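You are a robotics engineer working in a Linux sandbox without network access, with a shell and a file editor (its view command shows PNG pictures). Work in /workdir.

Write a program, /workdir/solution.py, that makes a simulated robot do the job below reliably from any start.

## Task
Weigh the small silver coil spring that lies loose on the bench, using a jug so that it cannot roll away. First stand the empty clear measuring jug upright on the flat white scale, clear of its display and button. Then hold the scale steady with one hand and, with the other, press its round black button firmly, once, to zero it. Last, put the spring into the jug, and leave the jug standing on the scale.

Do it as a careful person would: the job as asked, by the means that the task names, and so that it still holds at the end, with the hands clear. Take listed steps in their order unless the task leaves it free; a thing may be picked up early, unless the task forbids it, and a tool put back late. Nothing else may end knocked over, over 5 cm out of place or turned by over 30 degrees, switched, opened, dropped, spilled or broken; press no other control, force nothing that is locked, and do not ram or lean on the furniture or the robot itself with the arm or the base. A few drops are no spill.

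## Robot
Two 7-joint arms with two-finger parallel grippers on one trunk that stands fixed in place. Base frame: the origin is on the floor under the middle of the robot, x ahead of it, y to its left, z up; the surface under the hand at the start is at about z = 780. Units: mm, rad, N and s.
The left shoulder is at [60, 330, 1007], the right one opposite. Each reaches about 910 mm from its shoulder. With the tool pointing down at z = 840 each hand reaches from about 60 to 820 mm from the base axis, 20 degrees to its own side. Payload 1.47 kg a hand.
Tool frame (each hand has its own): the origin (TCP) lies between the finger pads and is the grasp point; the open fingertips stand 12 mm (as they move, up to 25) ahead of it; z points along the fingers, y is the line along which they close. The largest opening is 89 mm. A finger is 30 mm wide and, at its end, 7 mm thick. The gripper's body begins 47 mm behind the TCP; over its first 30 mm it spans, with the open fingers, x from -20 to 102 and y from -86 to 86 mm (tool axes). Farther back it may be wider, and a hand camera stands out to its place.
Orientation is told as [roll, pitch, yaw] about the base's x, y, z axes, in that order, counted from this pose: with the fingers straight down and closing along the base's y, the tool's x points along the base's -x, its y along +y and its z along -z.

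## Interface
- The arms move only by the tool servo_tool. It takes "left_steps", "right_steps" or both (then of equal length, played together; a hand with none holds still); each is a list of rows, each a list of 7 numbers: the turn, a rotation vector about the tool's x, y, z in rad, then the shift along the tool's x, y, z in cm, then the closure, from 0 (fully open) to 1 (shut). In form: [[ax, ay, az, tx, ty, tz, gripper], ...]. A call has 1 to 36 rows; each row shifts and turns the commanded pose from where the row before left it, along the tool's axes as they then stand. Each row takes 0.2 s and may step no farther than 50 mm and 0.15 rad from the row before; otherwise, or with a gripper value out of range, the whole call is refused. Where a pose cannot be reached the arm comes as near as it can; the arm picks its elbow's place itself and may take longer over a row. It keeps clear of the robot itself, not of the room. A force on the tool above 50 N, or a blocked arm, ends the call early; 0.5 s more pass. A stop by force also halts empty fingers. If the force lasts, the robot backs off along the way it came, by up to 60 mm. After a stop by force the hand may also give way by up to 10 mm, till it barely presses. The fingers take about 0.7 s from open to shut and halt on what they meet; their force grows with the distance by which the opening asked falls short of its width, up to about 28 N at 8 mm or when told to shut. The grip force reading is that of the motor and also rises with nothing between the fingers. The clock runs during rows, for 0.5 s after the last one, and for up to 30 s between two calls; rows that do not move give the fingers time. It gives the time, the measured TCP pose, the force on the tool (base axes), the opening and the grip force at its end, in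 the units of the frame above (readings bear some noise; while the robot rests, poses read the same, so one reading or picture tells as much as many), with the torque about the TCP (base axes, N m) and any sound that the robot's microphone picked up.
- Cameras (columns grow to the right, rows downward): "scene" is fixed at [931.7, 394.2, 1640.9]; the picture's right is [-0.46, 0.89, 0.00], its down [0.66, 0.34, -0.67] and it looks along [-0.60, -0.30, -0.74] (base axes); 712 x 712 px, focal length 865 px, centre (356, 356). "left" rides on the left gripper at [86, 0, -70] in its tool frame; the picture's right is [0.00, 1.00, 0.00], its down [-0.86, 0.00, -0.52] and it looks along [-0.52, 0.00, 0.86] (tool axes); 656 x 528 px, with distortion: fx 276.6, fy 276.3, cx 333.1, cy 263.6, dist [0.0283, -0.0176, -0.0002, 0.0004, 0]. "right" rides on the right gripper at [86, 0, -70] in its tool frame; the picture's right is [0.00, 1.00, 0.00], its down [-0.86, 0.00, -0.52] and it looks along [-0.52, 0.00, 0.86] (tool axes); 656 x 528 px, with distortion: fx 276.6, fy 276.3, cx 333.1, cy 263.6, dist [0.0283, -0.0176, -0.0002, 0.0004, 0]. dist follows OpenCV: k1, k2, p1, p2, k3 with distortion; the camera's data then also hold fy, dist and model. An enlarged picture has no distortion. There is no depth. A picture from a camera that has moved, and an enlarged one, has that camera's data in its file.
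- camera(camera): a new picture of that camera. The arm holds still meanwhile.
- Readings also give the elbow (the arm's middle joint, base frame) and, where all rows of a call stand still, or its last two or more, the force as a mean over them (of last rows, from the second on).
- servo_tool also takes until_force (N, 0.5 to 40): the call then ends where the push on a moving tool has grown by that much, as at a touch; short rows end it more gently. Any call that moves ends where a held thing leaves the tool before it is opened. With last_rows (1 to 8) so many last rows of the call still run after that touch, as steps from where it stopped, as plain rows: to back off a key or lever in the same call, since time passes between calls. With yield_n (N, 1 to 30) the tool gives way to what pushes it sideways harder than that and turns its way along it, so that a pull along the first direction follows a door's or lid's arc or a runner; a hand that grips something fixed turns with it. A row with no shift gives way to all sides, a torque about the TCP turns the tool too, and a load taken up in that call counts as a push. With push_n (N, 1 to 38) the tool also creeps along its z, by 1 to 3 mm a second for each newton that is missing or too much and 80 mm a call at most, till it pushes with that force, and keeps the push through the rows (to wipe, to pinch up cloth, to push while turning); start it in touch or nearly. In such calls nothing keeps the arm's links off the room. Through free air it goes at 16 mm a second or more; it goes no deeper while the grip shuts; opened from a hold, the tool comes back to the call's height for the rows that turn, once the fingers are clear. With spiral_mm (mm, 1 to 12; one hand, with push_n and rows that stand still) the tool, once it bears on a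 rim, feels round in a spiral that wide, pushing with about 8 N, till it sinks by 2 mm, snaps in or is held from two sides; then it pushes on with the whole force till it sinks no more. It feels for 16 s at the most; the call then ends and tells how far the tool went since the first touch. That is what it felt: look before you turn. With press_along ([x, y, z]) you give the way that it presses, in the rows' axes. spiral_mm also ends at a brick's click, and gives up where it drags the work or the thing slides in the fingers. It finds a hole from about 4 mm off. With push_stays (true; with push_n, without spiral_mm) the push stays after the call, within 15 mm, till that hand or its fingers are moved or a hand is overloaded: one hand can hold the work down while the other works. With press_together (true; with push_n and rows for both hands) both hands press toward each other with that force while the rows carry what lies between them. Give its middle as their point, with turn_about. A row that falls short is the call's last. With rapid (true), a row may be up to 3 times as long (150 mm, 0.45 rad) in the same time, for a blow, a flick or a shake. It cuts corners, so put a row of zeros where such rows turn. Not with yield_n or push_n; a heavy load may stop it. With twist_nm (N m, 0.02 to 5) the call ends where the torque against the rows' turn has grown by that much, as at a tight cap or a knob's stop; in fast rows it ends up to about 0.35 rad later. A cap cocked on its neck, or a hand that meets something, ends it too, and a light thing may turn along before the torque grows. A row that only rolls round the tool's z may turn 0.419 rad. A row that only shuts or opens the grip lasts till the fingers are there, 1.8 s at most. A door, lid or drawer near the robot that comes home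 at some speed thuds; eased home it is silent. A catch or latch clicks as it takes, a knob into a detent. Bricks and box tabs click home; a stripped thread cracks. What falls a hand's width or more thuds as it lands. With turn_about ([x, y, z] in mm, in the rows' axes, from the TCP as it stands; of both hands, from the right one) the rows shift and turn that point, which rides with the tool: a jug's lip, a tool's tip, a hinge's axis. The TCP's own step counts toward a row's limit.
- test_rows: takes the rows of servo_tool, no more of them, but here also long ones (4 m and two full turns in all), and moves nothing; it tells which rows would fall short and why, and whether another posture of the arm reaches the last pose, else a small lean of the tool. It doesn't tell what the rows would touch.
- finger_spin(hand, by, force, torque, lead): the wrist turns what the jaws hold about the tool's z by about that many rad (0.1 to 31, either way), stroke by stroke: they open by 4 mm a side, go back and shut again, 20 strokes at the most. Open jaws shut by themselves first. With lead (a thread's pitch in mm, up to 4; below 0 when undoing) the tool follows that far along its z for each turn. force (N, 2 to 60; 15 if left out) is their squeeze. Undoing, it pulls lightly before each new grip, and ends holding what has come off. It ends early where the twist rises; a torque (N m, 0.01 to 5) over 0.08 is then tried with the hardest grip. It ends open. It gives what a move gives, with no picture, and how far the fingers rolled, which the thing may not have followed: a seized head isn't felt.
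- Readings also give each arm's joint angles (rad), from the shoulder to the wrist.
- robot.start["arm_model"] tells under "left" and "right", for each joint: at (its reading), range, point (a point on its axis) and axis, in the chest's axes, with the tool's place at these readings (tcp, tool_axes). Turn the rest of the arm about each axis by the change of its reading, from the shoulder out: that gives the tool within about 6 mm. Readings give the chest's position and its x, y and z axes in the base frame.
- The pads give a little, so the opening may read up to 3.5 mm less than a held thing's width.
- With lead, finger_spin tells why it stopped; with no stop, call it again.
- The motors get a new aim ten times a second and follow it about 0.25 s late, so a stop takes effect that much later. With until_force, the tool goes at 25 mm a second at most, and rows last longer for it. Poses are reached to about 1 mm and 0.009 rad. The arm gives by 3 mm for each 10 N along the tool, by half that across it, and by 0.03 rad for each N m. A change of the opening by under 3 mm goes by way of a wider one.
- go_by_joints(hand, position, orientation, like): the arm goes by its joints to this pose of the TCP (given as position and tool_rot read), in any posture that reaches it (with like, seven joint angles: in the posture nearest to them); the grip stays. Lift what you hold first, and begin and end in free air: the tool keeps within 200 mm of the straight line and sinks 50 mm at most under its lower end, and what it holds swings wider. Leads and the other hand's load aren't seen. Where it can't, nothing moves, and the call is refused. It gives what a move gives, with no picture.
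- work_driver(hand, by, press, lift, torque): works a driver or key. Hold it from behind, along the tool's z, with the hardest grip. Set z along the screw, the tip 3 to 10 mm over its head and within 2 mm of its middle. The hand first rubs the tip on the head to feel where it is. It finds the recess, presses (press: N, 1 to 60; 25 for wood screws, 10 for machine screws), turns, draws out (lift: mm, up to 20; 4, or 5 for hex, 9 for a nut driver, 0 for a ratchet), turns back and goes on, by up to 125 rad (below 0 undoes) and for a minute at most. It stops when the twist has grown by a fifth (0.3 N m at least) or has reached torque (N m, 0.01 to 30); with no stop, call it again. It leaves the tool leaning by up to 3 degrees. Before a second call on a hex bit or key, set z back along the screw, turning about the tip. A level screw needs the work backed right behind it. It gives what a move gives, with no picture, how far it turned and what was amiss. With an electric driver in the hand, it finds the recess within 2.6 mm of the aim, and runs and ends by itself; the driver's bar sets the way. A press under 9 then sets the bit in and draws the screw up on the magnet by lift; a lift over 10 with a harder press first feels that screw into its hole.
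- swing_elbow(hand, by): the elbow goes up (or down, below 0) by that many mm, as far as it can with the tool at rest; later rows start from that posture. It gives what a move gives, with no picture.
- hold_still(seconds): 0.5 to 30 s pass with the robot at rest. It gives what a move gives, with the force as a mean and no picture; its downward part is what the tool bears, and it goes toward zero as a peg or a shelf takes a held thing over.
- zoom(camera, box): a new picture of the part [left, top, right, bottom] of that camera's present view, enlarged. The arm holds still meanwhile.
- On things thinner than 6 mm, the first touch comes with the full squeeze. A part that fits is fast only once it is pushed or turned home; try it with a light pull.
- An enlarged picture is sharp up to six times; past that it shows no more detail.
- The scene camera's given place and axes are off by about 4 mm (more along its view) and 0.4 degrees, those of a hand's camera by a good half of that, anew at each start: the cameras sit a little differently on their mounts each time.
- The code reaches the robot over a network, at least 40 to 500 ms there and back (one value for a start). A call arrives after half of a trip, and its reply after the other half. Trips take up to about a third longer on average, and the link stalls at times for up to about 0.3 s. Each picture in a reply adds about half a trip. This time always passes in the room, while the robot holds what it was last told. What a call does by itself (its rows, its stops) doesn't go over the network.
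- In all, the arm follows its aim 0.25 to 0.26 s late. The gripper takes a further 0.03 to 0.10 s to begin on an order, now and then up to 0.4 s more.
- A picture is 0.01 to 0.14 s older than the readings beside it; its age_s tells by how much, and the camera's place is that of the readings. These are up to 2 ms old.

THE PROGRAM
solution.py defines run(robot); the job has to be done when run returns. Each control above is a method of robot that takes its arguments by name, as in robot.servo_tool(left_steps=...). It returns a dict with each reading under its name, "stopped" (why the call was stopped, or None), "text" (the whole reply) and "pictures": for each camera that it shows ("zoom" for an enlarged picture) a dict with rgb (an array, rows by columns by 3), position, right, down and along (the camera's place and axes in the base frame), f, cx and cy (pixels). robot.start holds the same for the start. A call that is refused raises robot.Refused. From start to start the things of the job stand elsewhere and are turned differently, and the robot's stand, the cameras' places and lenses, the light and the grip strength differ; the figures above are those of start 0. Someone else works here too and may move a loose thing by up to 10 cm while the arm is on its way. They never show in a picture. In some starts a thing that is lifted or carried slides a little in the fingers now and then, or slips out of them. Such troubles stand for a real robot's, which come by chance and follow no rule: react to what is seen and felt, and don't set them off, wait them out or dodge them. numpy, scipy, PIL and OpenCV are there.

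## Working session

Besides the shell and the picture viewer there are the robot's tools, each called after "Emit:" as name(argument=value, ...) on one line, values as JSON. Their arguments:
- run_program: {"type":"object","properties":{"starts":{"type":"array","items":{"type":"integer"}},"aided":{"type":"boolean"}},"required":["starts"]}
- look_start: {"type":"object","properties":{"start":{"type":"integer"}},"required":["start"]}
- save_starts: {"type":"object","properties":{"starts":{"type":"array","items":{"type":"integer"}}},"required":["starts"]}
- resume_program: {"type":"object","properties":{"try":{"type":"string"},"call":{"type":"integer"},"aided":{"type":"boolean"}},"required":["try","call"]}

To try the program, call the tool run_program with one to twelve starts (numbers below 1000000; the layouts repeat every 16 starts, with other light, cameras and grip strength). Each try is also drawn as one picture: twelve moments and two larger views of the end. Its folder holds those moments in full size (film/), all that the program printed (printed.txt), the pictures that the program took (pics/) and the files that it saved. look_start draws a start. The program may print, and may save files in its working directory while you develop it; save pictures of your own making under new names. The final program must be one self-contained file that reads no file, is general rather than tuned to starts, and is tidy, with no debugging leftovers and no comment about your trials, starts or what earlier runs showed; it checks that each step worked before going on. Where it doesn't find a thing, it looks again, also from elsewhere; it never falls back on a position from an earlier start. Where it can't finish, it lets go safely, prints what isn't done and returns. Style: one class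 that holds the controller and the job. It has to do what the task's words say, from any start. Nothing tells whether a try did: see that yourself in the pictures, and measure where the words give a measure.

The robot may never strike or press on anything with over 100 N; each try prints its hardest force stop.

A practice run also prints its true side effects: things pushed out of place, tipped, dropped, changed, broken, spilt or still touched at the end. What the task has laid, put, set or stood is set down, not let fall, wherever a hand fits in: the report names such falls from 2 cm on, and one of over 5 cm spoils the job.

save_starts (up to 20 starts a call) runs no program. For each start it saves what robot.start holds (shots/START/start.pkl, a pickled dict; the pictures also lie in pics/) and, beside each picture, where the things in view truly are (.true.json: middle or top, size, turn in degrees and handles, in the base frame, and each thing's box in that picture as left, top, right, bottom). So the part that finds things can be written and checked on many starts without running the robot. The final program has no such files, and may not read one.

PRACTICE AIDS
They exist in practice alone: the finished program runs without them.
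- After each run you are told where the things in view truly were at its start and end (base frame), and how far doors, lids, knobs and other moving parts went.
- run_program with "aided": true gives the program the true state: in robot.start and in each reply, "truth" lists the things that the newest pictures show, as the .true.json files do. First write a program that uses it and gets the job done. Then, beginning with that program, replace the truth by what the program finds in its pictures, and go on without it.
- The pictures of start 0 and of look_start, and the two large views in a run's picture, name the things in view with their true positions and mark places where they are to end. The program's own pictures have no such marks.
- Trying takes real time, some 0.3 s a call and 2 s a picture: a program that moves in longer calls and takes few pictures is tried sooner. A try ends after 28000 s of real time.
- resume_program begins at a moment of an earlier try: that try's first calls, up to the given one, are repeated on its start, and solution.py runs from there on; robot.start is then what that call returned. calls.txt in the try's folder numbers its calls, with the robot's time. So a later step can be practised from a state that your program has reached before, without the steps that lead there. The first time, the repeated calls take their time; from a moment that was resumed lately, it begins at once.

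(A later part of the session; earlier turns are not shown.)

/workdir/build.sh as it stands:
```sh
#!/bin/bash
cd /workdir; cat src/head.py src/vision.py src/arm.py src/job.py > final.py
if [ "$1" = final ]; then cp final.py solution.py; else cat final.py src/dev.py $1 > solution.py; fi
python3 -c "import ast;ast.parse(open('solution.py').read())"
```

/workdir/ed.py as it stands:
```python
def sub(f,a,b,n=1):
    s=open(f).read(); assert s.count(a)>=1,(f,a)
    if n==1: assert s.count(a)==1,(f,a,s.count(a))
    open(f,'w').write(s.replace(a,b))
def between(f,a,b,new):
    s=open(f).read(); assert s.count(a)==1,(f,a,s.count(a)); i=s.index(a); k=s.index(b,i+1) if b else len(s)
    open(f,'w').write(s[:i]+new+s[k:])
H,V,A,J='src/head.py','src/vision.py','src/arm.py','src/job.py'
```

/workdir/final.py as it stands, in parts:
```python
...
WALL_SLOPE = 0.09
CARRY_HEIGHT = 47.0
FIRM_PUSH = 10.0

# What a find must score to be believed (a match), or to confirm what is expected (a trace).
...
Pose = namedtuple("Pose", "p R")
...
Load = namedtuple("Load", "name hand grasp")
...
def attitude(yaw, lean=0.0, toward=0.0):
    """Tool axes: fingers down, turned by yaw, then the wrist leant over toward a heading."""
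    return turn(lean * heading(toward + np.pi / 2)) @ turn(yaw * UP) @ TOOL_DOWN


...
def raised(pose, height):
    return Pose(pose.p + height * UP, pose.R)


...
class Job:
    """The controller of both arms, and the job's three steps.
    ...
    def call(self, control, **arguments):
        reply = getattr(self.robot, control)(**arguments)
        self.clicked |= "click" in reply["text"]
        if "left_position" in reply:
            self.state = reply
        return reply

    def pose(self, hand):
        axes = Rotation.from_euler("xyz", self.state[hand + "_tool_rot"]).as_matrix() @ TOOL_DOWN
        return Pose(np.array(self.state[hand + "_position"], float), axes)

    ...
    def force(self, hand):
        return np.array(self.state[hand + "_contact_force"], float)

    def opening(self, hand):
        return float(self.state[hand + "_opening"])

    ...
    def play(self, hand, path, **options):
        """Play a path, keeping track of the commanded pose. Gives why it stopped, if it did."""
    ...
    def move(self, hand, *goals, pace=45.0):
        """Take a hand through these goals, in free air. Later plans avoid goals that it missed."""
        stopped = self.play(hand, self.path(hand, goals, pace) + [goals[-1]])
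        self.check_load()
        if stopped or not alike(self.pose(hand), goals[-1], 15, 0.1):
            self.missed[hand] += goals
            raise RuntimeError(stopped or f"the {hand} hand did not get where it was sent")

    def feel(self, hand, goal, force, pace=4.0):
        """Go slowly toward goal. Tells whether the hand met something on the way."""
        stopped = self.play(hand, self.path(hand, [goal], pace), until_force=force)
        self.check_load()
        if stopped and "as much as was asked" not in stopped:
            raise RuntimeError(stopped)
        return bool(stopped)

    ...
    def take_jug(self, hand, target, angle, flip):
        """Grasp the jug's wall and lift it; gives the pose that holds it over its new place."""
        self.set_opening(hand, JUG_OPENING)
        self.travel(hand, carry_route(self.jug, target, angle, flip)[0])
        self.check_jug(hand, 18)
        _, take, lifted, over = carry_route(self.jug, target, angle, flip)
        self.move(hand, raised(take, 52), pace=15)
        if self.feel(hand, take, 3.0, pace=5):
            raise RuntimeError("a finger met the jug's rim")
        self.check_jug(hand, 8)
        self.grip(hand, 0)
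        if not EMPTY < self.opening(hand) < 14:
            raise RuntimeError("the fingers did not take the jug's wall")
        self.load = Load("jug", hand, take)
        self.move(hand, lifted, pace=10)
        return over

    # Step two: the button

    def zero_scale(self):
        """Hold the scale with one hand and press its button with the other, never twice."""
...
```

Emit:
run_program(starts=[65,67,70,74], aided=true)

```text
start 65: the program ran to its end; ended at 204 s after 139 calls; force stops 0; side effects: none; picture: runs/028_start65/film.png
truly, at the start (base frame, mm): measuring jug middle [432.0, 341.0, 852.0], turned 17.0 degrees; parts scale pan top [506.0, 68.0, 798.0], turned -161.0 degrees; parts scale middle [500.0, 85.0, 789.0], turned -161.0 degrees; parts scale tare button middle [420.0, 149.0, 799.0], slid to -0.0 (shut 0.0, open 2.0); coil spring middle [595.0, -290.0, 791.0], turned -144.0 degrees; thread tape spool middle [500.0, -225.0, 787.0], turned -90.0 degrees
truly, at the end (base frame, mm): measuring jug middle [521.0, 70.0, 870.0], turned 2.0 degrees; parts scale pan top [506.0, 68.0, 798.0], turned -161.0 degrees; parts scale middle [500.0, 85.0, 789.0], turned -161.0 degrees; parts scale tare button middle [420.0, 149.0, 799.0], slid to -0.0 (shut 0.0, open 2.0); coil spring middle [490.0, 86.0, 813.0], turned -176.0 degrees; thread tape spool middle [500.0, -225.0, 787.0], turned -90.0 degrees
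truly, parts that move: parts scale tare button slides from 0 (shut) to 2 (open) mm: -0 at the start, -0 to 2 on the way, -0 at the end; inner red case latch turns from 0 (shut) to 110 (open) degrees: 0 at the start, 0 to 0 on the way, 0 at the end; bit case latch turns from 0 (shut) to 100 (open) degrees: -0 at the start, -0 to -0 on the way, -0 at the end; bit case lid turns from 0 (shut) to 100 (open) degrees: -0 at the start, -0 to -0 on the way, -0 at the end
place_jug: the jug is no longer where it was
PROBE pick right (np.float64(3.0), np.float64(-0.21), np.float64(0.0)) [ 598. -288.  791.]
PROBE pick left (np.float64(0.0), np.float64(0.21), np.float64(0.0)) [ 544. -142.  791.]
Done.

start 67: the program ran to its end; ended at 241 s after 151 calls; force stops 0; side effects: none; picture: runs/028_start67/film.png
truly, at the start (base frame, mm): measuring jug middle [489.0, 197.0, 852.0], turned -136.0 degrees; parts scale pan top [548.0, -171.0, 798.0], turned -82.0 degrees; parts scale middle [530.0, -173.0, 789.0], turned -82.0 degrees; parts scale tare button middle [453.0, -240.0, 799.0], slid to -0.0 (shut 0.0, open 2.0); coil spring middle [487.0, -402.0, 791.0], turned -165.0 degrees
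truly, at the end (base frame, mm): measuring jug middle [551.0, -166.0, 870.0], turned 87.0 degrees; parts scale pan top [549.0, -179.0, 798.0], turned -85.0 degrees; parts scale middle [531.0, -181.0, 789.0], turned -85.0 degrees; parts scale tare button middle [450.0, -243.0, 799.0], slid to -0.0 (shut 0.0, open 2.0); coil spring middle [578.0, -187.0, 813.0], turned 142.0 degrees; thread tape spool middle [500.0, -493.0, 787.0], turned -90.0 degrees
truly, parts that move: parts scale tare button slides from 0 (shut) to 2 (open) mm: -0 at the start, -0 to 2 on the way, -0 at the end; inner red case latch turns from 0 (shut) to 110 (open) degrees: 0 at the start, 0 to 0 on the way, 0 at the end; carton end flap turns from -70 (shut) to 40 (open) degrees: -0.1 at the start, -0.1 to -0.1 on the way, -0.1 at the end; carton bottom flap turns from -100 (shut) to 30 (open) degrees: 0.1 at the start, 0.1 to 0.1 on the way, 0.1 at the end; carton top flap turns from -60 (shut) to 65 (open) degrees: 0 at the start, 0 to 0 on the way, 0 at the end; bit case latch turns from 0 (shut) to 100 (open) degrees: -0 at the start, -0 to -0 on the way, -0 at the end; bit case lid turns from 0 (shut) to 100 (open) degrees: -0 at the start, -0 to -0 on the way, -0 at the end
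place_jug: the jug does not stand right on the pan
PROBE pick right (np.float64(1.0), np.float64(0.0), np.float64(0.0)) [ 488. -402.  791.]
PROBE pick left (np.float64(2.0), np.float64(0.0), np.float64(0.0)) [454.  97. 791.]
Done.

start 70: the program ran to its end; ended at 224 s after 121 calls; force stops 0; side effects: none; picture: runs/028_start70/film.png
truly, at the start (base frame, mm): measuring jug middle [538.0, 629.0, 852.0], turned -136.0 degrees; parts scale pan top [467.0, 185.0, 798.0], turned -133.0 degrees; parts scale middle [454.0, 197.0, 789.0], turned -133.0 degrees; parts scale tare button middle [354.0, 215.0, 799.0], slid to -0.0 (shut 0.0, open 2.0); coil spring middle [493.0, -188.0, 791.0], turned -78.0 degrees; thread tape spool middle [500.0, -78.0, 787.0], turned -90.0 degrees
truly, at the end (base frame, mm): measuring jug middle [457.0, 173.0, 870.0], turned -134.0 degrees; parts scale pan top [467.0, 185.0, 798.0], turned -133.0 degrees; parts scale middle [454.0, 197.0, 789.0], turned -133.0 degrees; parts scale tare button middle [354.0, 215.0, 799.0], slid to -0.0 (shut 0.0, open 2.0); coil spring middle [439.0, 165.0, 813.0], turned -52.0 degrees
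truly, parts that move: parts scale tare button slides from 0 (shut) to 2 (open) mm: -0 at the start, -0 to 2 on the way, -0 at the end; outer red case latch turns from 0 (shut) to 110 (open) degrees: 0 at the start, 0 to 0 on the way, 0 at the end; inner red case latch turns from 0 (shut) to 110 (open) degrees: 0 at the start, 0 to 0 on the way, 0 at the end; red case lid turns from 0 (shut) to 100 (open) degrees: -0 at the start, -0 to -0 on the way, -0 at the end; carton end flap turns from -70 (shut) to 40 (open) degrees: -0.1 at the start, -0.1 to -0.1 on the way, -0.1 at the end; carton bottom flap turns from -100 (shut) to 30 (open) degrees: 0.1 at the start, 0.1 to 0.1 on the way, 0.1 at the end; carton top flap turns from -60 (shut) to 65 (open) degrees: 0 at the start, 0 to 0 on the way, 0 at the end; bit case latch turns from 0 (shut) to 100 (open) degrees: -0 at the start, -0 to -0 on the way, -0 at the end
PROBE pick right (np.float64(1.0), np.float64(0.0), np.float64(0.0)) [ 490. -181.  791.]
PROBE pick left (np.float64(1.0), np.float64(0.0), np.float64(0.0)) [ 450. -104.  791.]
Done.

start 74: the program ran to its end; ended at 239 s after 128 calls; force stops 0; side effects: none; picture: runs/028_start74/film.png
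truly, at the start (base frame, mm): measuring jug middle [490.0, 393.0, 852.0], turned -55.0 degrees; parts scale pan top [468.0, 144.0, 798.0], turned 61.0 degrees; parts scale middle [484.0, 136.0, 789.0], turned 61.0 degrees; parts scale tare button middle [586.0, 143.0, 799.0], slid to -0.0 (shut 0.0, open 2.0); coil spring middle [442.0, -350.0, 791.0], turned 92.0 degrees; tag string middle [871.0, -21.0, 977.0]; carton end flap middle [893.0, 17.0, 1030.0], turned to -0.1 degrees (shut -70.0, open 40.0)
truly, at the end (base frame, mm): measuring jug middle [457.0, 132.0, 870.0], turned -122.0 degrees; parts scale pan top [468.0, 144.0, 798.0], turned 61.0 degrees; parts scale middle [484.0, 136.0, 789.0], turned 61.0 degrees; parts scale tare button middle [586.0, 143.0, 799.0], slid to -0.0 (shut 0.0, open 2.0); coil spring middle [458.0, 150.0, 813.0], turned 124.0 degrees; thread tape spool middle [380.0, -370.0, 787.0], turned -90.0 degrees
truly, parts that move: parts scale tare button slides from 0 (shut) to 2 (open) mm: -0 at the start, -0 to 2 on the way, -0 at the end; carton end flap turns from -70 (shut) to 40 (open) degrees: -0.1 at the start, -0.1 to -0.1 on the way, -0.1 at the end; bit case latch turns from 0 (shut) to 100 (open) degrees: -0 at the start, -0 to -0 on the way, -0 at the end; bit case lid turns from 0 (shut) to 100 (open) degrees: -0 at the start, -0 to -0 on the way, -0 at the end; inner red case latch turns from 0 (shut) to 110 (open) degrees: 0 at the start, 0 to 0 on the way, 0 at the end; red case lid turns from 0 (shut) to 100 (open) degrees: -0 at the start, -0 to -0 on the way, -0 at the end; outer red case latch turns from 0 (shut) to 110 (open) degrees: 0 at the start, 0 to 0 on the way, 0 at the end
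PROBE pick right (np.float64(1.0), np.float64(0.0), np.float64(0.0)) [ 444. -348.  791.]
PROBE pick left (np.float64(0.0), np.float64(0.0), np.float64(0.0)) [ 449. -158.  791.]
Done.
```

```bash
cd /workdir && awk '/^#/{n=substr($1,2)+0} n>=14 && n<=62' runs/028_start67/log.txt | grep -v "go_by_joints" | cut -c1-260
```

```text
#14 t27.6 servo_tool  left [538.6, 168.2, 982.2] F[0.7, 0.0, -0.3] o41.7
   move [left P([539. 168. 982.] y-135 l5@-45)] -> None 0.0s
#15 tNone zoom left
      truth ing jug [489.0, 197.0, 852.0] y-136.0 t0; s scale [530.0, -173.0, 789.0] y-82.0 t0;  spring [487.0, -402.0, 791.0] y-165.0 t17;
      find_rings [T([499. 208. 780.] 0 s0.87)]
#16 t29.2 servo_tool  left [538.0, 168.3, 958.8] F[0.0, -0.2, -0.7] o41.7
   move [left P([539. 168. 959.] y-135 l5@-45)] -> None 0.0s
#17 t32.0 servo_tool  left [538.4, 168.6, 907.2] F[-0.3, 0.4, -0.8] o41.7
   feel [left P([539. 168. 907.] y-135 l5@-45) 3.00] -> False 0.0s
#18 tNone zoom left
      truth ing jug [489.0, 197.0, 852.0] y-136.0 t0; s scale [530.0, -173.0, 789.0] y-82.0 t0;  spring [487.0, -402.0, 791.0] y-165.0 t17;
      find_rings [T([499. 207. 780.] 0 s0.87)]
#19 t33.5 servo_tool  left [538.3, 168.7, 906.7] F[-0.2, 0.2, 0.5] o5.9
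#20 t35.4 servo_tool  left [539.1, 168.3, 955.0] F[0.7, 0.3, -0.8] o5.9
   move [left P([539. 168. 954.] y-135 l5@-45)] -> None 0.0s
#21 t40.5 servo_tool  left [493.6, -178.3, 956.3] F[-0.4, 1.3, 2.2] o7.1
   move [left P([ 493. -178.  954.] y98 l5@-172)] -> None 0.0s
#22 tNone camera left
      truth ing jug [561.0, -141.0, 883.0] y100.0 t16; s scale [531.0, -181.0, 789.0] y-85.0 t0;  spring [487.0, -402.0, 791.0] y-165.0 t17;
      find_scale T([ 529.9 -180.5  798. ] -85 s1.00)
#23 t42.1 servo_tool  left [491.9, -184.3, 956.2] F[-0.5, 1.5, 3.3] o7.1
   move [left P([ 492. -184.  954.] y95 l5@-175)] -> None 0.0s
#24 t43.2 servo_tool  left [491.8, -184.5, 956.2] F[0.3, 0.3, 0.9] o7.1 stopped in row 2 (left hand): the force on the tool changed by as much as was asked; the commanded pose now lies on the row's line, as far along as the tool got
   feel [left P([ 492. -184.  899.] y95 l5@-175) 2.50] -> True 0.0s
#25 t44.5 servo_tool  left [492.1, -184.2, 955.9] F[0.5, 0.6, -0.6] o42.0
#26 t46.1 servo_tool  left [486.8, -184.6, 1015.8] F[-0.1, 0.0, -0.2] o42.0
   move [left P([ 486. -185. 1016.] y95 l5@-175)] -> None 0.0s
#27 t47.7 servo_tool  left [487.0, -184.0, 1024.6] F[0.6, -0.2, 0.2] o89.0
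   move [left P([ 486. -185. 1025.] y95 l5@-175)] -> None 0.0s
#29 t51.4 servo_tool  left [490.7, -178.9, 1075.6] F[-0.4, 0.6, 0.1] o89.0
   move [left P([ 490. -179. 1076.] y180 l31@-180)] -> None 0.0s
#30 tNone zoom left
      truth ing jug [543.0, -139.0, 870.0] y121.0 t0; s scale [531.0, -181.0, 789.0] y-85.0 t0;  spring [487.0, -402.0, 791.0] y-165.0 t17;
      find_scale T([ 531.4 -180.   798. ] -85 s1.00)
      find_rings [T([ 550.3 -151.4  798. ] 0 s0.95)]
      find_rings [T([ 573.3 -306.4  780. ] 0 s0.33)]
      find_handle T([ 550.3 -151.4  798. ] 123 s0.09)
!! place_jug RuntimeError('the jug does not stand right on the pan')
#32 t55.4 servo_tool  left [382.3, 259.6, 1155.7] F[-0.7, -0.1, 0.7] o89.0
   move [left P([ 383.  260. 1156.] y180 l31@-180)] -> None 0.0s
#34 t58.4 servo_tool  right [382.9, -260.3, 1155.7] F[0.3, 0.1, 0.2] o88.7
   move [right P([ 383. -260. 1156.] y180 l31@-180)] -> None 0.0s
#35 tNone camera left
      truth ing jug [543.0, -139.0, 870.0] y121.0 t0; s scale [531.0, -181.0, 789.0] y-85.0 t0;  spring [487.0, -402.0, 791.0] y-165.0 t17;
#36 tNone camera right
      truth ing jug [543.0, -139.0, 870.0] y121.0 t0; s scale [531.0, -181.0, 789.0] y-85.0 t0;  spring [487.0, -402.0, 791.0] y-165.0 t17;
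      find_scale T([ 533.8 -180.9  798. ] -85 s1.00)
      find_scale T([ 531.3 -179.6  798. ] -85 s1.00)
      find_rings [T([266. 142. 780.] 0 s0.34)]
      find_rings [T([ 553. -152.  798.] 0 s0.94)]
      find_rings [T([ 271. -167.  780.] 0 s0.31)]
      find_rings [T([ 550. -151.  798.] 0 s0.95)]
#38 t65.4 servo_tool  left [382.9, 450.1, 1155.6] F[-0.3, 0.2, 0.3] o89.0
   move [left P([ 383.  450. 1156.] y180 l31@-180)] -> None 0.0s
#40 t68.1 servo_tool  right [492.6, -150.8, 1075.7] F[-0.2, 0.7, -0.8] o88.7
   move [right P([ 493. -151. 1076.] y180 l31@-180)] -> None 0.0s
#41 tNone zoom right
      truth ing jug [543.0, -139.0, 870.0] y121.0 t0; s scale [531.0, -181.0, 789.0] y-85.0 t0;  spring [487.0, -402.0, 791.0] y-165.0 t17;
      find_rings [T([ 550. -151.  798.] 0 s0.93)]
      find_rings [T([ 573. -288.  780.] 0 s0.30)]
      find_handle T([ 550. -151.  798.] 123 s0.07)
   costs hold the scale and press its button [1.13  inf]
   plan_zeroing [T([ 549.2 -178.   798. ] 0 s0.00) False] -> [left [P([ 435.  -61. 1025.] y-85 l14@-265) P([435. -61. 967.] y-85 l14@-265) P([439. -97. 821.] y-85 l14@-265)] [P([ 418. -263. 1025.] y123 l15@-147) P([ 418. -263.  971.] y123 l15@-147) P([ 450. -2
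   costs carry the jug to the scale [0.49 0.58]
   plan_carry [] -> [right T([ 549.2 -178.   798. ] 95 s0.00) 1.57 -1] 1.3s
#43 t72.8 servo_tool  right [503.3, -182.0, 1024.8] F[-0.2, 0.0, -0.5] o41.6
   move [right P([ 503. -181. 1025.] y123 l5@-147)] -> None 0.0s
#44 t73.9 servo_tool  right [503.3, -182.0, 1000.3] F[0.0, -0.6, 0.3] o41.6
   move [right P([ 503. -181. 1000.] y123 l5@-147)] -> None 0.0s
#45 tNone zoom right
      truth ing jug [543.0, -139.0, 870.0] y121.0 t0; s scale [531.0, -181.0, 789.0] y-85.0 t0;  spring [487.0, -402.0, 791.0] y-165.0 t17;
      find_rings [T([ 550. -152.  798.] 0 s0.96)]
#46 t75.4 servo_tool  right [503.3, -182.1, 977.5] F[0.3, 0.2, 0.1] o41.6
   move [right P([ 503. -182.  977.] y123 l5@-147)] -> None 0.0s
#47 t78.2 servo_tool  right [503.1, -182.3, 925.1] F[0.2, 0.9, 0.0] o41.6
   feel [right P([ 503. -182.  925.] y123 l5@-147) 3.00] -> False 0.0s
#48 tNone zoom right
      truth ing jug [543.0, -139.0, 870.0] y121.0 t0; s scale [531.0, -181.0, 789.0] y-85.0 t0;  spring [487.0, -402.0, 791.0] y-165.0 t17;
      find_rings [T([ 549. -152.  798.] 0 s0.99)]
#49 t79.8 servo_tool  right [503.1, -182.2, 925.1] F[-0.4, 0.0, -0.3] o6.2
#50 t81.2 servo_tool  right [503.0, -181.3, 954.2] F[-0.3, -0.1, -1.6] o6.2
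   move [right P([ 503. -182.  954.] y123 l5@-147)] -> None 0.0s
#51 t83.1 servo_tool  right [493.9, -182.6, 954.3] F[-0.2, 0.0, -1.0] o5.9
   move [right P([ 493. -183.  954.] y95 l5@-175)] -> None 0.0s
#52 tNone camera right
      truth ing jug [551.0, -162.0, 894.0] y89.0 t1; s scale [531.0, -181.0, 789.0] y-85.0 t0;  spring [487.0, -402.0, 791.0] y-165.0 t17;
      find_scale T([ 530.4 -181.6  798. ] -85 s1.00)
#53 t84.4 servo_tool  right [493.3, -184.5, 954.3] F[0.2, -0.5, -1.3] o5.9
   move [right P([ 493. -185.  954.] y95 l5@-175)] -> None 0.0s
#54 t86.7 servo_tool  right [493.0, -184.6, 931.0] F[0.4, 0.6, -0.4] o5.9 stopped in row 8 (right hand): the force on the tool changed by as much as was asked; the commanded pose now lies on the row's line, as far along as the tool got
   feel [right P([ 493. -185.  899.] y95 l5@-175) 2.50] -> True 0.0s
#55 t88.0 servo_tool  right [492.9, -184.6, 930.9] F[0.1, 0.5, -0.1] o42.0
#56 t89.6 servo_tool  right [487.2, -185.5, 991.0] F[0.1, 0.6, 1.0] o42.0
   move [right P([ 488. -185.  991.] y95 l5@-175)] -> None 0.0s
#57 t90.7 servo_tool  right [487.2, -186.1, 1025.0] F[0.5, -0.7, 0.2] o88.2
   move [right P([ 488. -185. 1025.] y95 l5@-175)] -> None 0.0s
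#59 t94.0 servo_tool  right [491.3, -179.7, 1075.5] F[0.0, 0.0, 0.3] o88.2
   move [right P([ 491. -180. 1076.] y180 l31@-180)] -> None 0.0s
#60 tNone zoom right
      truth ing jug [551.0, -166.0, 870.0] y87.0 t0; s scale [531.0, -181.0, 789.0] y-85.0 t0;  spring [487.0, -402.0, 791.0] y-165.0 t17;
      find_scale T([ 531.7 -180.1  798. ] -85 s1.00)
      find_rings [T([ 550.6 -179.5  798. ] 0 s0.90)]
      find_rings [T([548.6 -49.5 780. ] 0 s0.37)]
      find_handle T([ 550.6 -179.5  798. ] 87 s0.04)
   place_jug [] -> None 6.2s
   costs hold the scale and press its button [1.12  inf]
   plan_zeroing [T([ 550.6 -179.5  798. ] 87 s0.07)] -> [left [P([ 436.  -61. 1025.] y-85 l14@-265) P([436. -61. 967.] y-85 l14@-265) P([439. -97. 821.] y-85 l14@-265)] [P([ 418. -263. 1025.] y122 l15@-148) P([ 418. -263.  971.] y122 l15@-148) P([ 451. -243.  
#62 t99.8 servo_tool  right [382.5, -450.3, 1155.2] F[-0.5, 0.3, 0.1] o0.0
   move [right P([ 383. -450. 1156.] y180 l31@-180)] -> None 0.0s
```

```bash
cd /workdir && cat > src/probe2.py <<'EOF'


def run(robot):
    j=Job(robot)
    j.closure['left']=1.0
    def show(tag):
        r=j.call('camera',camera='left')
        T={t['name']:t for t in r['truth']}
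        t=T.get('measuring jug'); s=T.get('parts scale',{})
        p=j.pose('left')
        print(tag,j.state['time'],np.round(p.p),'F',j.force('left'),'M',j.state['left_moment'],'o',j.opening('left'),'g',j.state['left_grip_force'],'| rel',np.round((np.array(t['centre'])-p.p)@p.R),'z',t['centre'][2],'tilt',t['tilt'],s.get('centre'))
    show('start')
    over=Pose(np.array([493.,-178,954]),attitude(np.radians(98),0.09,np.radians(-172)))
    path=j.path('left',[over],22)
    for k in range(0,len(path),4):
        j.play('left',path[k:k+4]); show(k+4)
EOF
./build.sh src/probe2.py; sed -n 17,23p runs/028_start67/calls.txt
```

```text
17 32.0 s servo_tool
18 32.2 s zoom
19 33.5 s servo_tool
20 35.4 s servo_tool
21 40.5 s servo_tool
22 40.7 s camera
23 42.1 s servo_tool
```

Emit:
resume_program(try="028_start67", call=20, aided=true)

```text
start 67: the program ran to its end; ended at 46 s after 15 calls; force stops 0; side effects: measuring jug is still touched; picture: runs/029_start67/film.png
truly, at the start (base frame, mm): measuring jug middle [489.0, 197.0, 852.0], turned -136.0 degrees; parts scale pan top [548.0, -171.0, 798.0], turned -82.0 degrees; parts scale middle [530.0, -173.0, 789.0], turned -82.0 degrees; parts scale tare button middle [453.0, -240.0, 799.0], slid to -0.0 (shut 0.0, open 2.0); coil spring middle [487.0, -402.0, 791.0], turned -165.0 degrees
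truly, at the end (base frame, mm): measuring jug middle [561.0, -138.0, 885.0], turned 100.0 degrees; parts scale pan top [549.0, -180.0, 798.0], turned -85.0 degrees; parts scale middle [531.0, -182.0, 789.0], turned -85.0 degrees; parts scale tare button middle [450.0, -243.0, 799.0], slid to -0.0 (shut 0.0, open 2.0); coil spring middle [487.0, -402.0, 791.0], turned -165.0 degrees; thread tape spool middle [500.0, -493.0, 787.0], turned -90.0 degrees; bit case latch middle [692.0, -461.0, 825.0], turned to -0.0 degrees (shut 0.0, open 100.0); grinding point middle [863.0, -330.0, 813.0], turned -84.0 degrees; grinding point middle [865.0, -348.0, 813.0], turned -84.0 degrees; tag string middle [871.0, 29.0, 977.0]; grinding point middle [867.0, -366.0, 813.0], turned -84.0 degrees; bit case lid middle [814.0, -447.0, 835.0], turned to -0.0 degrees (shut 0.0, open 100.0); grinding point middle [869.0, -384.0, 813.0], turned -84.0 degrees; wooden bit case middle [810.0, -448.0, 804.0], turned -84.0 degrees
truly, parts that move: parts scale tare button slides from 0 (shut) to 2 (open) mm: -0 at the start, -0 to -0 on the way, -0 at the end; inner red case latch turns from 0 (shut) to 110 (open) degrees: 0 at the start, 0 to 0 on the way, 0 at the end; carton end flap turns from -70 (shut) to 40 (open) degrees: -0.1 at the start, -0.1 to -0.1 on the way, -0.1 at the end; carton bottom flap turns from -100 (shut) to 30 (open) degrees: 0.1 at the start, 0.1 to 0.1 on the way, 0.1 at the end; carton top flap turns from -60 (shut) to 65 (open) degrees: 0 at the start, 0 to 0 on the way, 0 at the end; bit case latch turns from 0 (shut) to 100 (open) degrees: -0 at the start, -0 to -0 on the way, -0 at the end; bit case lid turns from 0 (shut) to 100 (open) degrees: -0 at the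 start, -0 to -0 on the way, -0 at the end
start 35.4 [539. 168. 955.] F [ 0.2  0.  -1.3] M [-0.06, -0.07, 0.03] o 6.2 g 27.4 | rel [-16. -48.  98.] z 862.0 tilt 2 [530.0, -173.0, 789.0]
4 37.6 [530. 103. 954.] F [ 0.2  0.6 -1.3] M [-0.13, -0.07, 0.01] o 6.2 g 27.6 | rel [-15. -47.  97.] z 860.0 tilt 4 [530.0, -173.0, 789.0]
8 39.4 [521.  36. 954.] F [ 0.8 -0.5 -1.6] M [-0.06, -0.01, -0.01] o 6.2 g 27.3 | rel [-16. -49.  98.] z 858.0 tilt 5 [530.0, -173.0, 789.0]
12 41.0 [513. -30. 954.] F [ 0.4 -0.5 -1.8] M [-0.08, 0.05, -0.01] o 6.2 g 28.0 | rel [-15. -48.  98.] z 858.0 tilt 5 [530.0, -173.0, 789.0]
16 42.7 [502. -94. 954.] F [-0.6  2.  -1.1] M [0.27, 0.08, 0.17] o 6.5 g 27.5 | rel [-20. -60.  88.] z 870.0 tilt 7 [531.0, -180.0, 789.0]
20 44.4 [ 495. -162.  956.] F [-0.1  1.1  3.1] M [0.12, -0.08, 0.04] o 6.7 g 27.6 | rel [-30. -66.  77.] z 885.0 tilt 18 [531.0, -182.0, 789.0]
24 45.6 [ 494. -178.  956.] F [0.3 0.9 2. ] M [0.07, -0.18, 0.08] o 6.7 g 27.8 | rel [-29. -65.  77.] z 885.0 tilt 18 [531.0, -182.0, 789.0]
```

```bash
cd /workdir && cat > src/probe2.py <<'EOF'


def run(robot):
    j=Job(robot)
    j.closure['left']=1.0
    def show(tag):
        r=j.call('camera',camera='left')
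        T={t['name']:t for t in r['truth']}
        t=T.get('measuring jug'); s=T.get('parts scale',{})
        p=j.pose('left')
        print(tag,j.state['time'],np.round(p.p),'F',j.force('left'),'M',j.state['left_moment'],'o',j.opening('left'),'g',j.state['left_grip_force'],'| rel',np.round((np.array(t['centre'])-p.p)@p.R),'z',t['centre'][2],'tilt',t['tilt'])
    show('start')
    for k in range(10):
        j.move('left',raised(j.aim['left'],10),pace=11); show(k)
EOF
./build.sh src/probe2.py
```

```text
(no output)
```

Emit:
resume_program(try="028_start67", call=19, aided=true)

```text
start 67: the program ran to its end; ended at 48 s after 23 calls; force stops 0; side effects: measuring jug is still touched; picture: runs/030_start67/film.png
truly, at the start (base frame, mm): measuring jug middle [489.0, 197.0, 852.0], turned -136.0 degrees; parts scale pan top [548.0, -171.0, 798.0], turned -82.0 degrees; parts scale middle [530.0, -173.0, 789.0], turned -82.0 degrees; parts scale tare button middle [453.0, -240.0, 799.0], slid to -0.0 (shut 0.0, open 2.0); coil spring middle [487.0, -402.0, 791.0], turned -165.0 degrees
truly, at the end (base frame, mm): measuring jug middle [487.0, 200.0, 933.0], turned -136.0 degrees; parts scale pan top [548.0, -171.0, 798.0], turned -82.0 degrees; parts scale middle [530.0, -173.0, 789.0], turned -82.0 degrees; parts scale tare button middle [453.0, -240.0, 799.0], slid to -0.0 (shut 0.0, open 2.0); coil spring middle [487.0, -402.0, 791.0], turned -165.0 degrees; tag string middle [871.0, 29.0, 977.0]; carton end flap middle [893.0, 67.0, 1030.0], turned to -0.1 degrees (shut -70.0, open 40.0); carton bottom flap middle [911.0, 98.0, 989.0], turned to 0.1 degrees (shut -100.0, open 30.0); thread tape spool middle [500.0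, -493.0, 787.0], turned -90.0 degrees; carton top flap middle [931.0, 95.0, 1036.0], turned to 0.0 degrees (shut -60.0, open 65.0)
truly, parts that move: parts scale tare button slides from 0 (shut) to 2 (open) mm: -0 at the start, -0 to -0 on the way, -0 at the end; inner red case latch turns from 0 (shut) to 110 (open) degrees: 0 at the start, 0 to 0 on the way, 0 at the end; carton end flap turns from -70 (shut) to 40 (open) degrees: -0.1 at the start, -0.1 to -0.1 on the way, -0.1 at the end; carton bottom flap turns from -100 (shut) to 30 (open) degrees: 0.1 at the start, 0.1 to 0.1 on the way, 0.1 at the end; carton top flap turns from -60 (shut) to 65 (open) degrees: 0 at the start, 0 to 0 on the way, 0 at the end
start 33.5 [538. 169. 907.] F [0.  0.1 0.3] M [-0.01, -0.05, 0.02] o 5.9 g 27.0 | rel [-16. -52.  59.] z 853.0 tilt 1
0 35.3 [539. 168. 918.] F [ 0.2  0.1 -1.6] M [-0.06, -0.02, 0.0] o 5.9 g 27.3 | rel [-15. -52.  59.] z 864.0 tilt 1
1 36.7 [538. 168. 928.] F [ 0.6 -0.5 -0.4] M [-0.06, -0.08, -0.03] o 5.9 g 27.6 | rel [-15. -52.  80.] z 853.0 tilt 1
2 38.1 [538. 169. 938.] F [ 0.1 -0.6 -1.9] M [-0.05, -0.07, -0.01] o 5.9 g 28.0 | rel [-15. -52.  80.] z 863.0 tilt 1
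3 39.4 [539. 169. 948.] F [ 0.1 -0.1 -1.8] M [-0.07, -0.08, -0.01] o 5.9 g 27.4 | rel [-15. -52.  81.] z 872.0 tilt 1
4 40.8 [538. 169. 958.] F [ 0.2  0.  -1.4] M [-0.08, -0.1, -0.02] o 5.9 g 27.5 | rel [-15. -52.  81.] z 882.0 tilt 1
5 42.0 [538. 169. 967.] F [ 0.6  0.5 -2.7] M [-0.07, -0.09, 0.0] o 5.9 g 27.9 | rel [-15. -52.  80.] z 892.0 tilt 1
6 43.3 [538. 169. 978.] F [ 1.2  0.6 -1.4] M [-0.09, -0.06, 0.0] o 5.9 g 27.4 | rel [-15. -52.  80.] z 903.0 tilt 1
7 44.6 [538. 169. 987.] F [ 0.   0.7 -1.6] M [-0.06, -0.06, 0.0] o 5.9 g 27.6 | rel [-15. -52.  80.] z 912.0 tilt 1
8 45.9 [539. 169. 998.] F [-0.6 -0.2 -1.9] M [-0.05, -0.07, 0.0] o 5.9 g 27.4 | rel [-15. -51.  80.] z 923.0 tilt 1
9 47.2 [ 538.  169. 1007.] F [ 0.7  0.6 -1.7] M [-0.03, -0.09, 0.0] o 5.9 g 27.6 | rel [-15. -51.  79.] z 933.0 tilt 1
```

```bash
cd /workdir && python3 -c "
import cv2,numpy as np,glob
fs=sorted(glob.glob('runs/030_start67/pics/*left.png'))
gs=sorted(glob.glob('runs/029_start67/pics/*left.png'))
fs=[fs[1],fs[4],fs[7],gs[1],gs[4],gs[6]]
ims=[cv2.resize(cv2.imread(f),(492,396)) for f in fs]
cv2.imwrite('m.png',np.vstack([np.hstack(ims[:3]),np.hstack(ims[3:])]))
"
```

```text
(no output)
```

View /workdir/m.png

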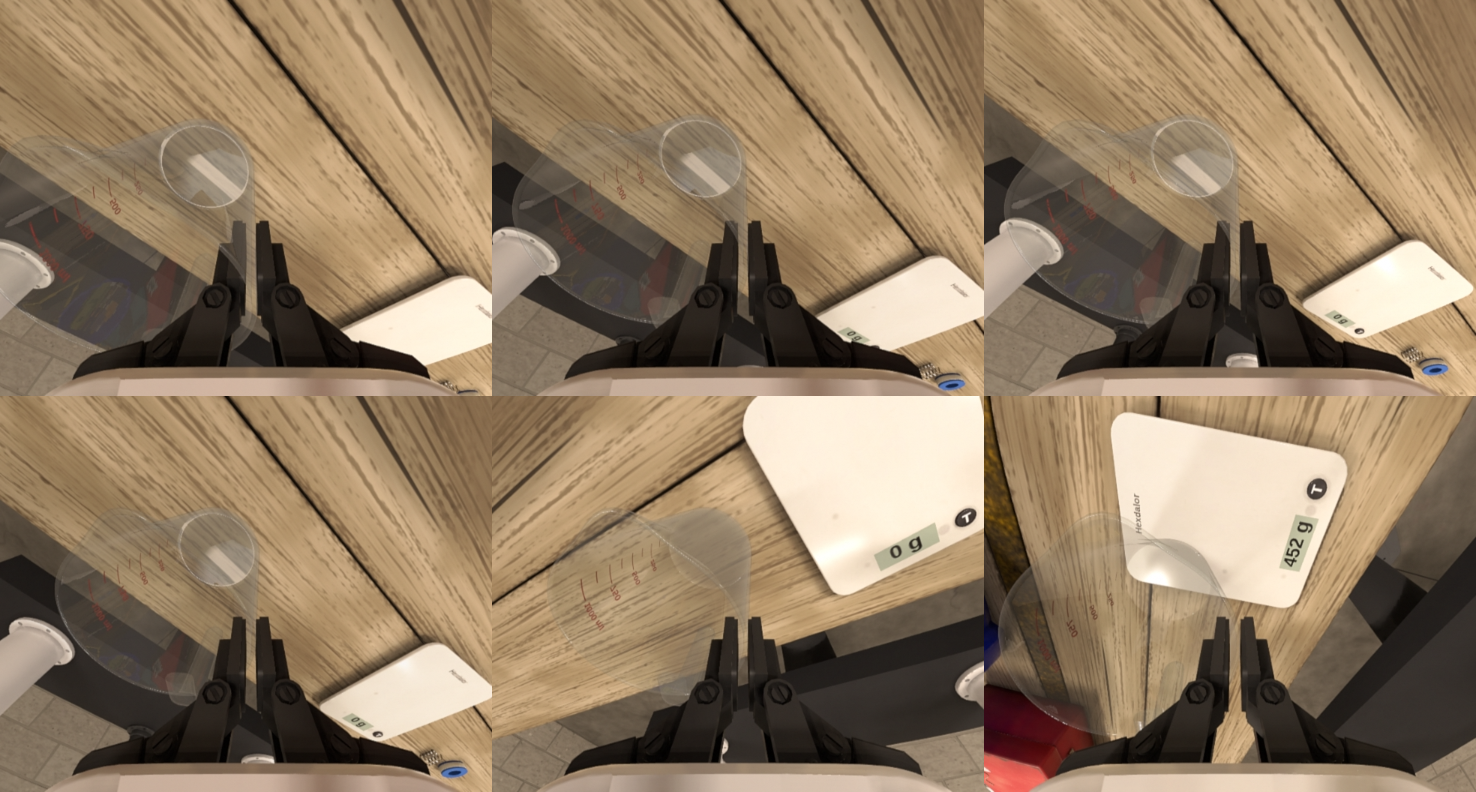

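```bash
cd /workdir && grep -n "CARRY\|level = BENCH" runs/019_start48/solution.py | head -5; for r in runs/019_* runs/027_*; do echo $r $(grep "PROBE drop jug" $r/printed.txt) $(grep -o "ing jug \[[^]]*\] y[^ ]* t[0-9]*" $r/log.txt | awk '{print $5 $7}' | uniq | tr '\n' ' '); done; echo; echo "sag of the carried jug in all aided runs (middle z, tilt), picture over the scale"; for r in runs/0*; do [ -f $r/log.txt ] && grep -o "ing jug \[[^]]*\] y[^ ]* t[0-9]*" $r/log.txt | awk -v r=${r#runs/} '{z=$5+0; if (z>873 && !d) {printf "%s:%s%s ", r,$5,$7; d=1}}'; done
```

```text
59:CARRY_HEIGHT = 38.0
906:        height = max(BENCH + CARRY_HEIGHT, jug.p[2] + 15)
runs/019_start48 PROBE drop jug 0.73 [475. 142. 941.] 5.8 852.0]t0 871.0]t0 852.0]t0 888.0]t1 870.0]t0
runs/019_start49 PROBE drop jug 0.53 [467. 161. 944.] 0.0 852.0]t0 888.0]t1 870.0]t0
runs/019_start51 PROBE drop jug 0.37 [521. 53. 944.] 6.0 852.0]t0 892.0]t1 870.0]t0
runs/019_start52 PROBE drop jug 0.52 [539. 363. 943.] 6.0 852.0]t0 853.0]t1 852.0]t0 892.0]t1 870.0]t0
runs/019_start55 PROBE drop jug 0.74 [421. 41. 943.] 4.8 852.0]t0 857.0]t9 852.0]t0 892.0]t1 870.0]t0
runs/019_start58 PROBE drop jug 0.75 [522. 205. 942.] 5.6 852.0]t0 872.0]t2 852.0]t0 889.0]t1 870.0]t0
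runs/027_start64 PROBE drop jug 0.36 [510. 316. 952.] 0.0 852.0]t0 898.0]t1 870.0]t0
runs/027_start66 PROBE drop jug 1.02 [456. 96. 954.] 5.8 852.0]t0 871.0]t1 852.0]t0 901.0]t1 870.0]t0
runs/027_start69 PROBE drop jug 0.49 [568. 282. 955.] 5.6 852.0]t0 871.0]t3 852.0]t0 901.0]t1 870.0]t0
runs/027_start71 PROBE drop jug 0.45 [432. 143. 954.] 0.0 852.0]t0 900.0]t1 870.0]t0
runs/027_start75 PROBE drop jug 0.45 [477. 248. 954.] 0.0 852.0]t0 900.0]t1 870.0]t0
runs/027_start78 PROBE drop jug 0.35 [532. 330. 954.] 0.2 852.0]t0 902.0]t1 870.0]t0

sag of the carried jug in all aided runs (middle z, tilt), picture over the scale
009_start0:891.0]t1 010_start0:891.0]t2 011_start1:891.0]t1 011_start2:887.0]t1 011_start3:893.0]t1 011_start4:888.0]t1 011_start5:892.0]t1 011_start6:888.0]t1 011_start7:891.0]t1 011_start8:891.0]t1 015_start1:891.0]t1 015_start2:890.0]t1 016_start17:891.0]t1 016_start20:892.0]t1 016_start21:888.0]t1 016_start25:893.0]t1 016_start26:883.0]t1 016_start27:890.0]t2 016_start28:886.0]t1 016_start29:892.0]t1 016_start30:887.0]t1 016_start31:888.0]t1 019_start48:888.0]t1 019_start49:888.0]t1 019_start51:892.0]t1 019_start52:892.0]t1 019_start55:892.0]t1 019_start58:889.0]t1 027_start64:898.0]t1 027_start66:901.0]t1 027_start69:901.0]t1 027_start71:900.0]t1 027_start75:900.0]t1 027_start78:902.0]t1 028_start65:900.0]t1 028_start67:883.0]t16 028_start70:899.0]t1 028_start74:902.0]t1 029_start67:885.0]t18 030_start67:882.0]t1 
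```

```bash
cd /workdir && python3 - <<'EOF'
from ed import *
sub(J,'''        self.load = Load("jug", hand, take)
        self.move(hand, lifted, pace=10)
        return over
''','''        self.load = Load("jug", hand, take)
        self.move(hand, lifted, pace=10)
        if self.feel(hand, raised(take, MOST_SAG), 2.5, pace=5):
            raise RuntimeError("the jug has slid down in the fingers")
        self.move(hand, lifted, pace=10)
        return over
''')
sub(J,'''        """Grasp the jug's wall and lift it; gives the pose that holds it over its new place."""
''','''        """Grasp the jug's wall, lift it, and feel that it hangs no lower than it should.

        Gives the pose that holds it over its new place.
        """
''')
sub(H,'''CARRY_HEIGHT = 47.0
''','''CARRY_HEIGHT = 47.0
MOST_SAG = 14.0
''')
EOF
./build.sh
```

```text
(no output)
```

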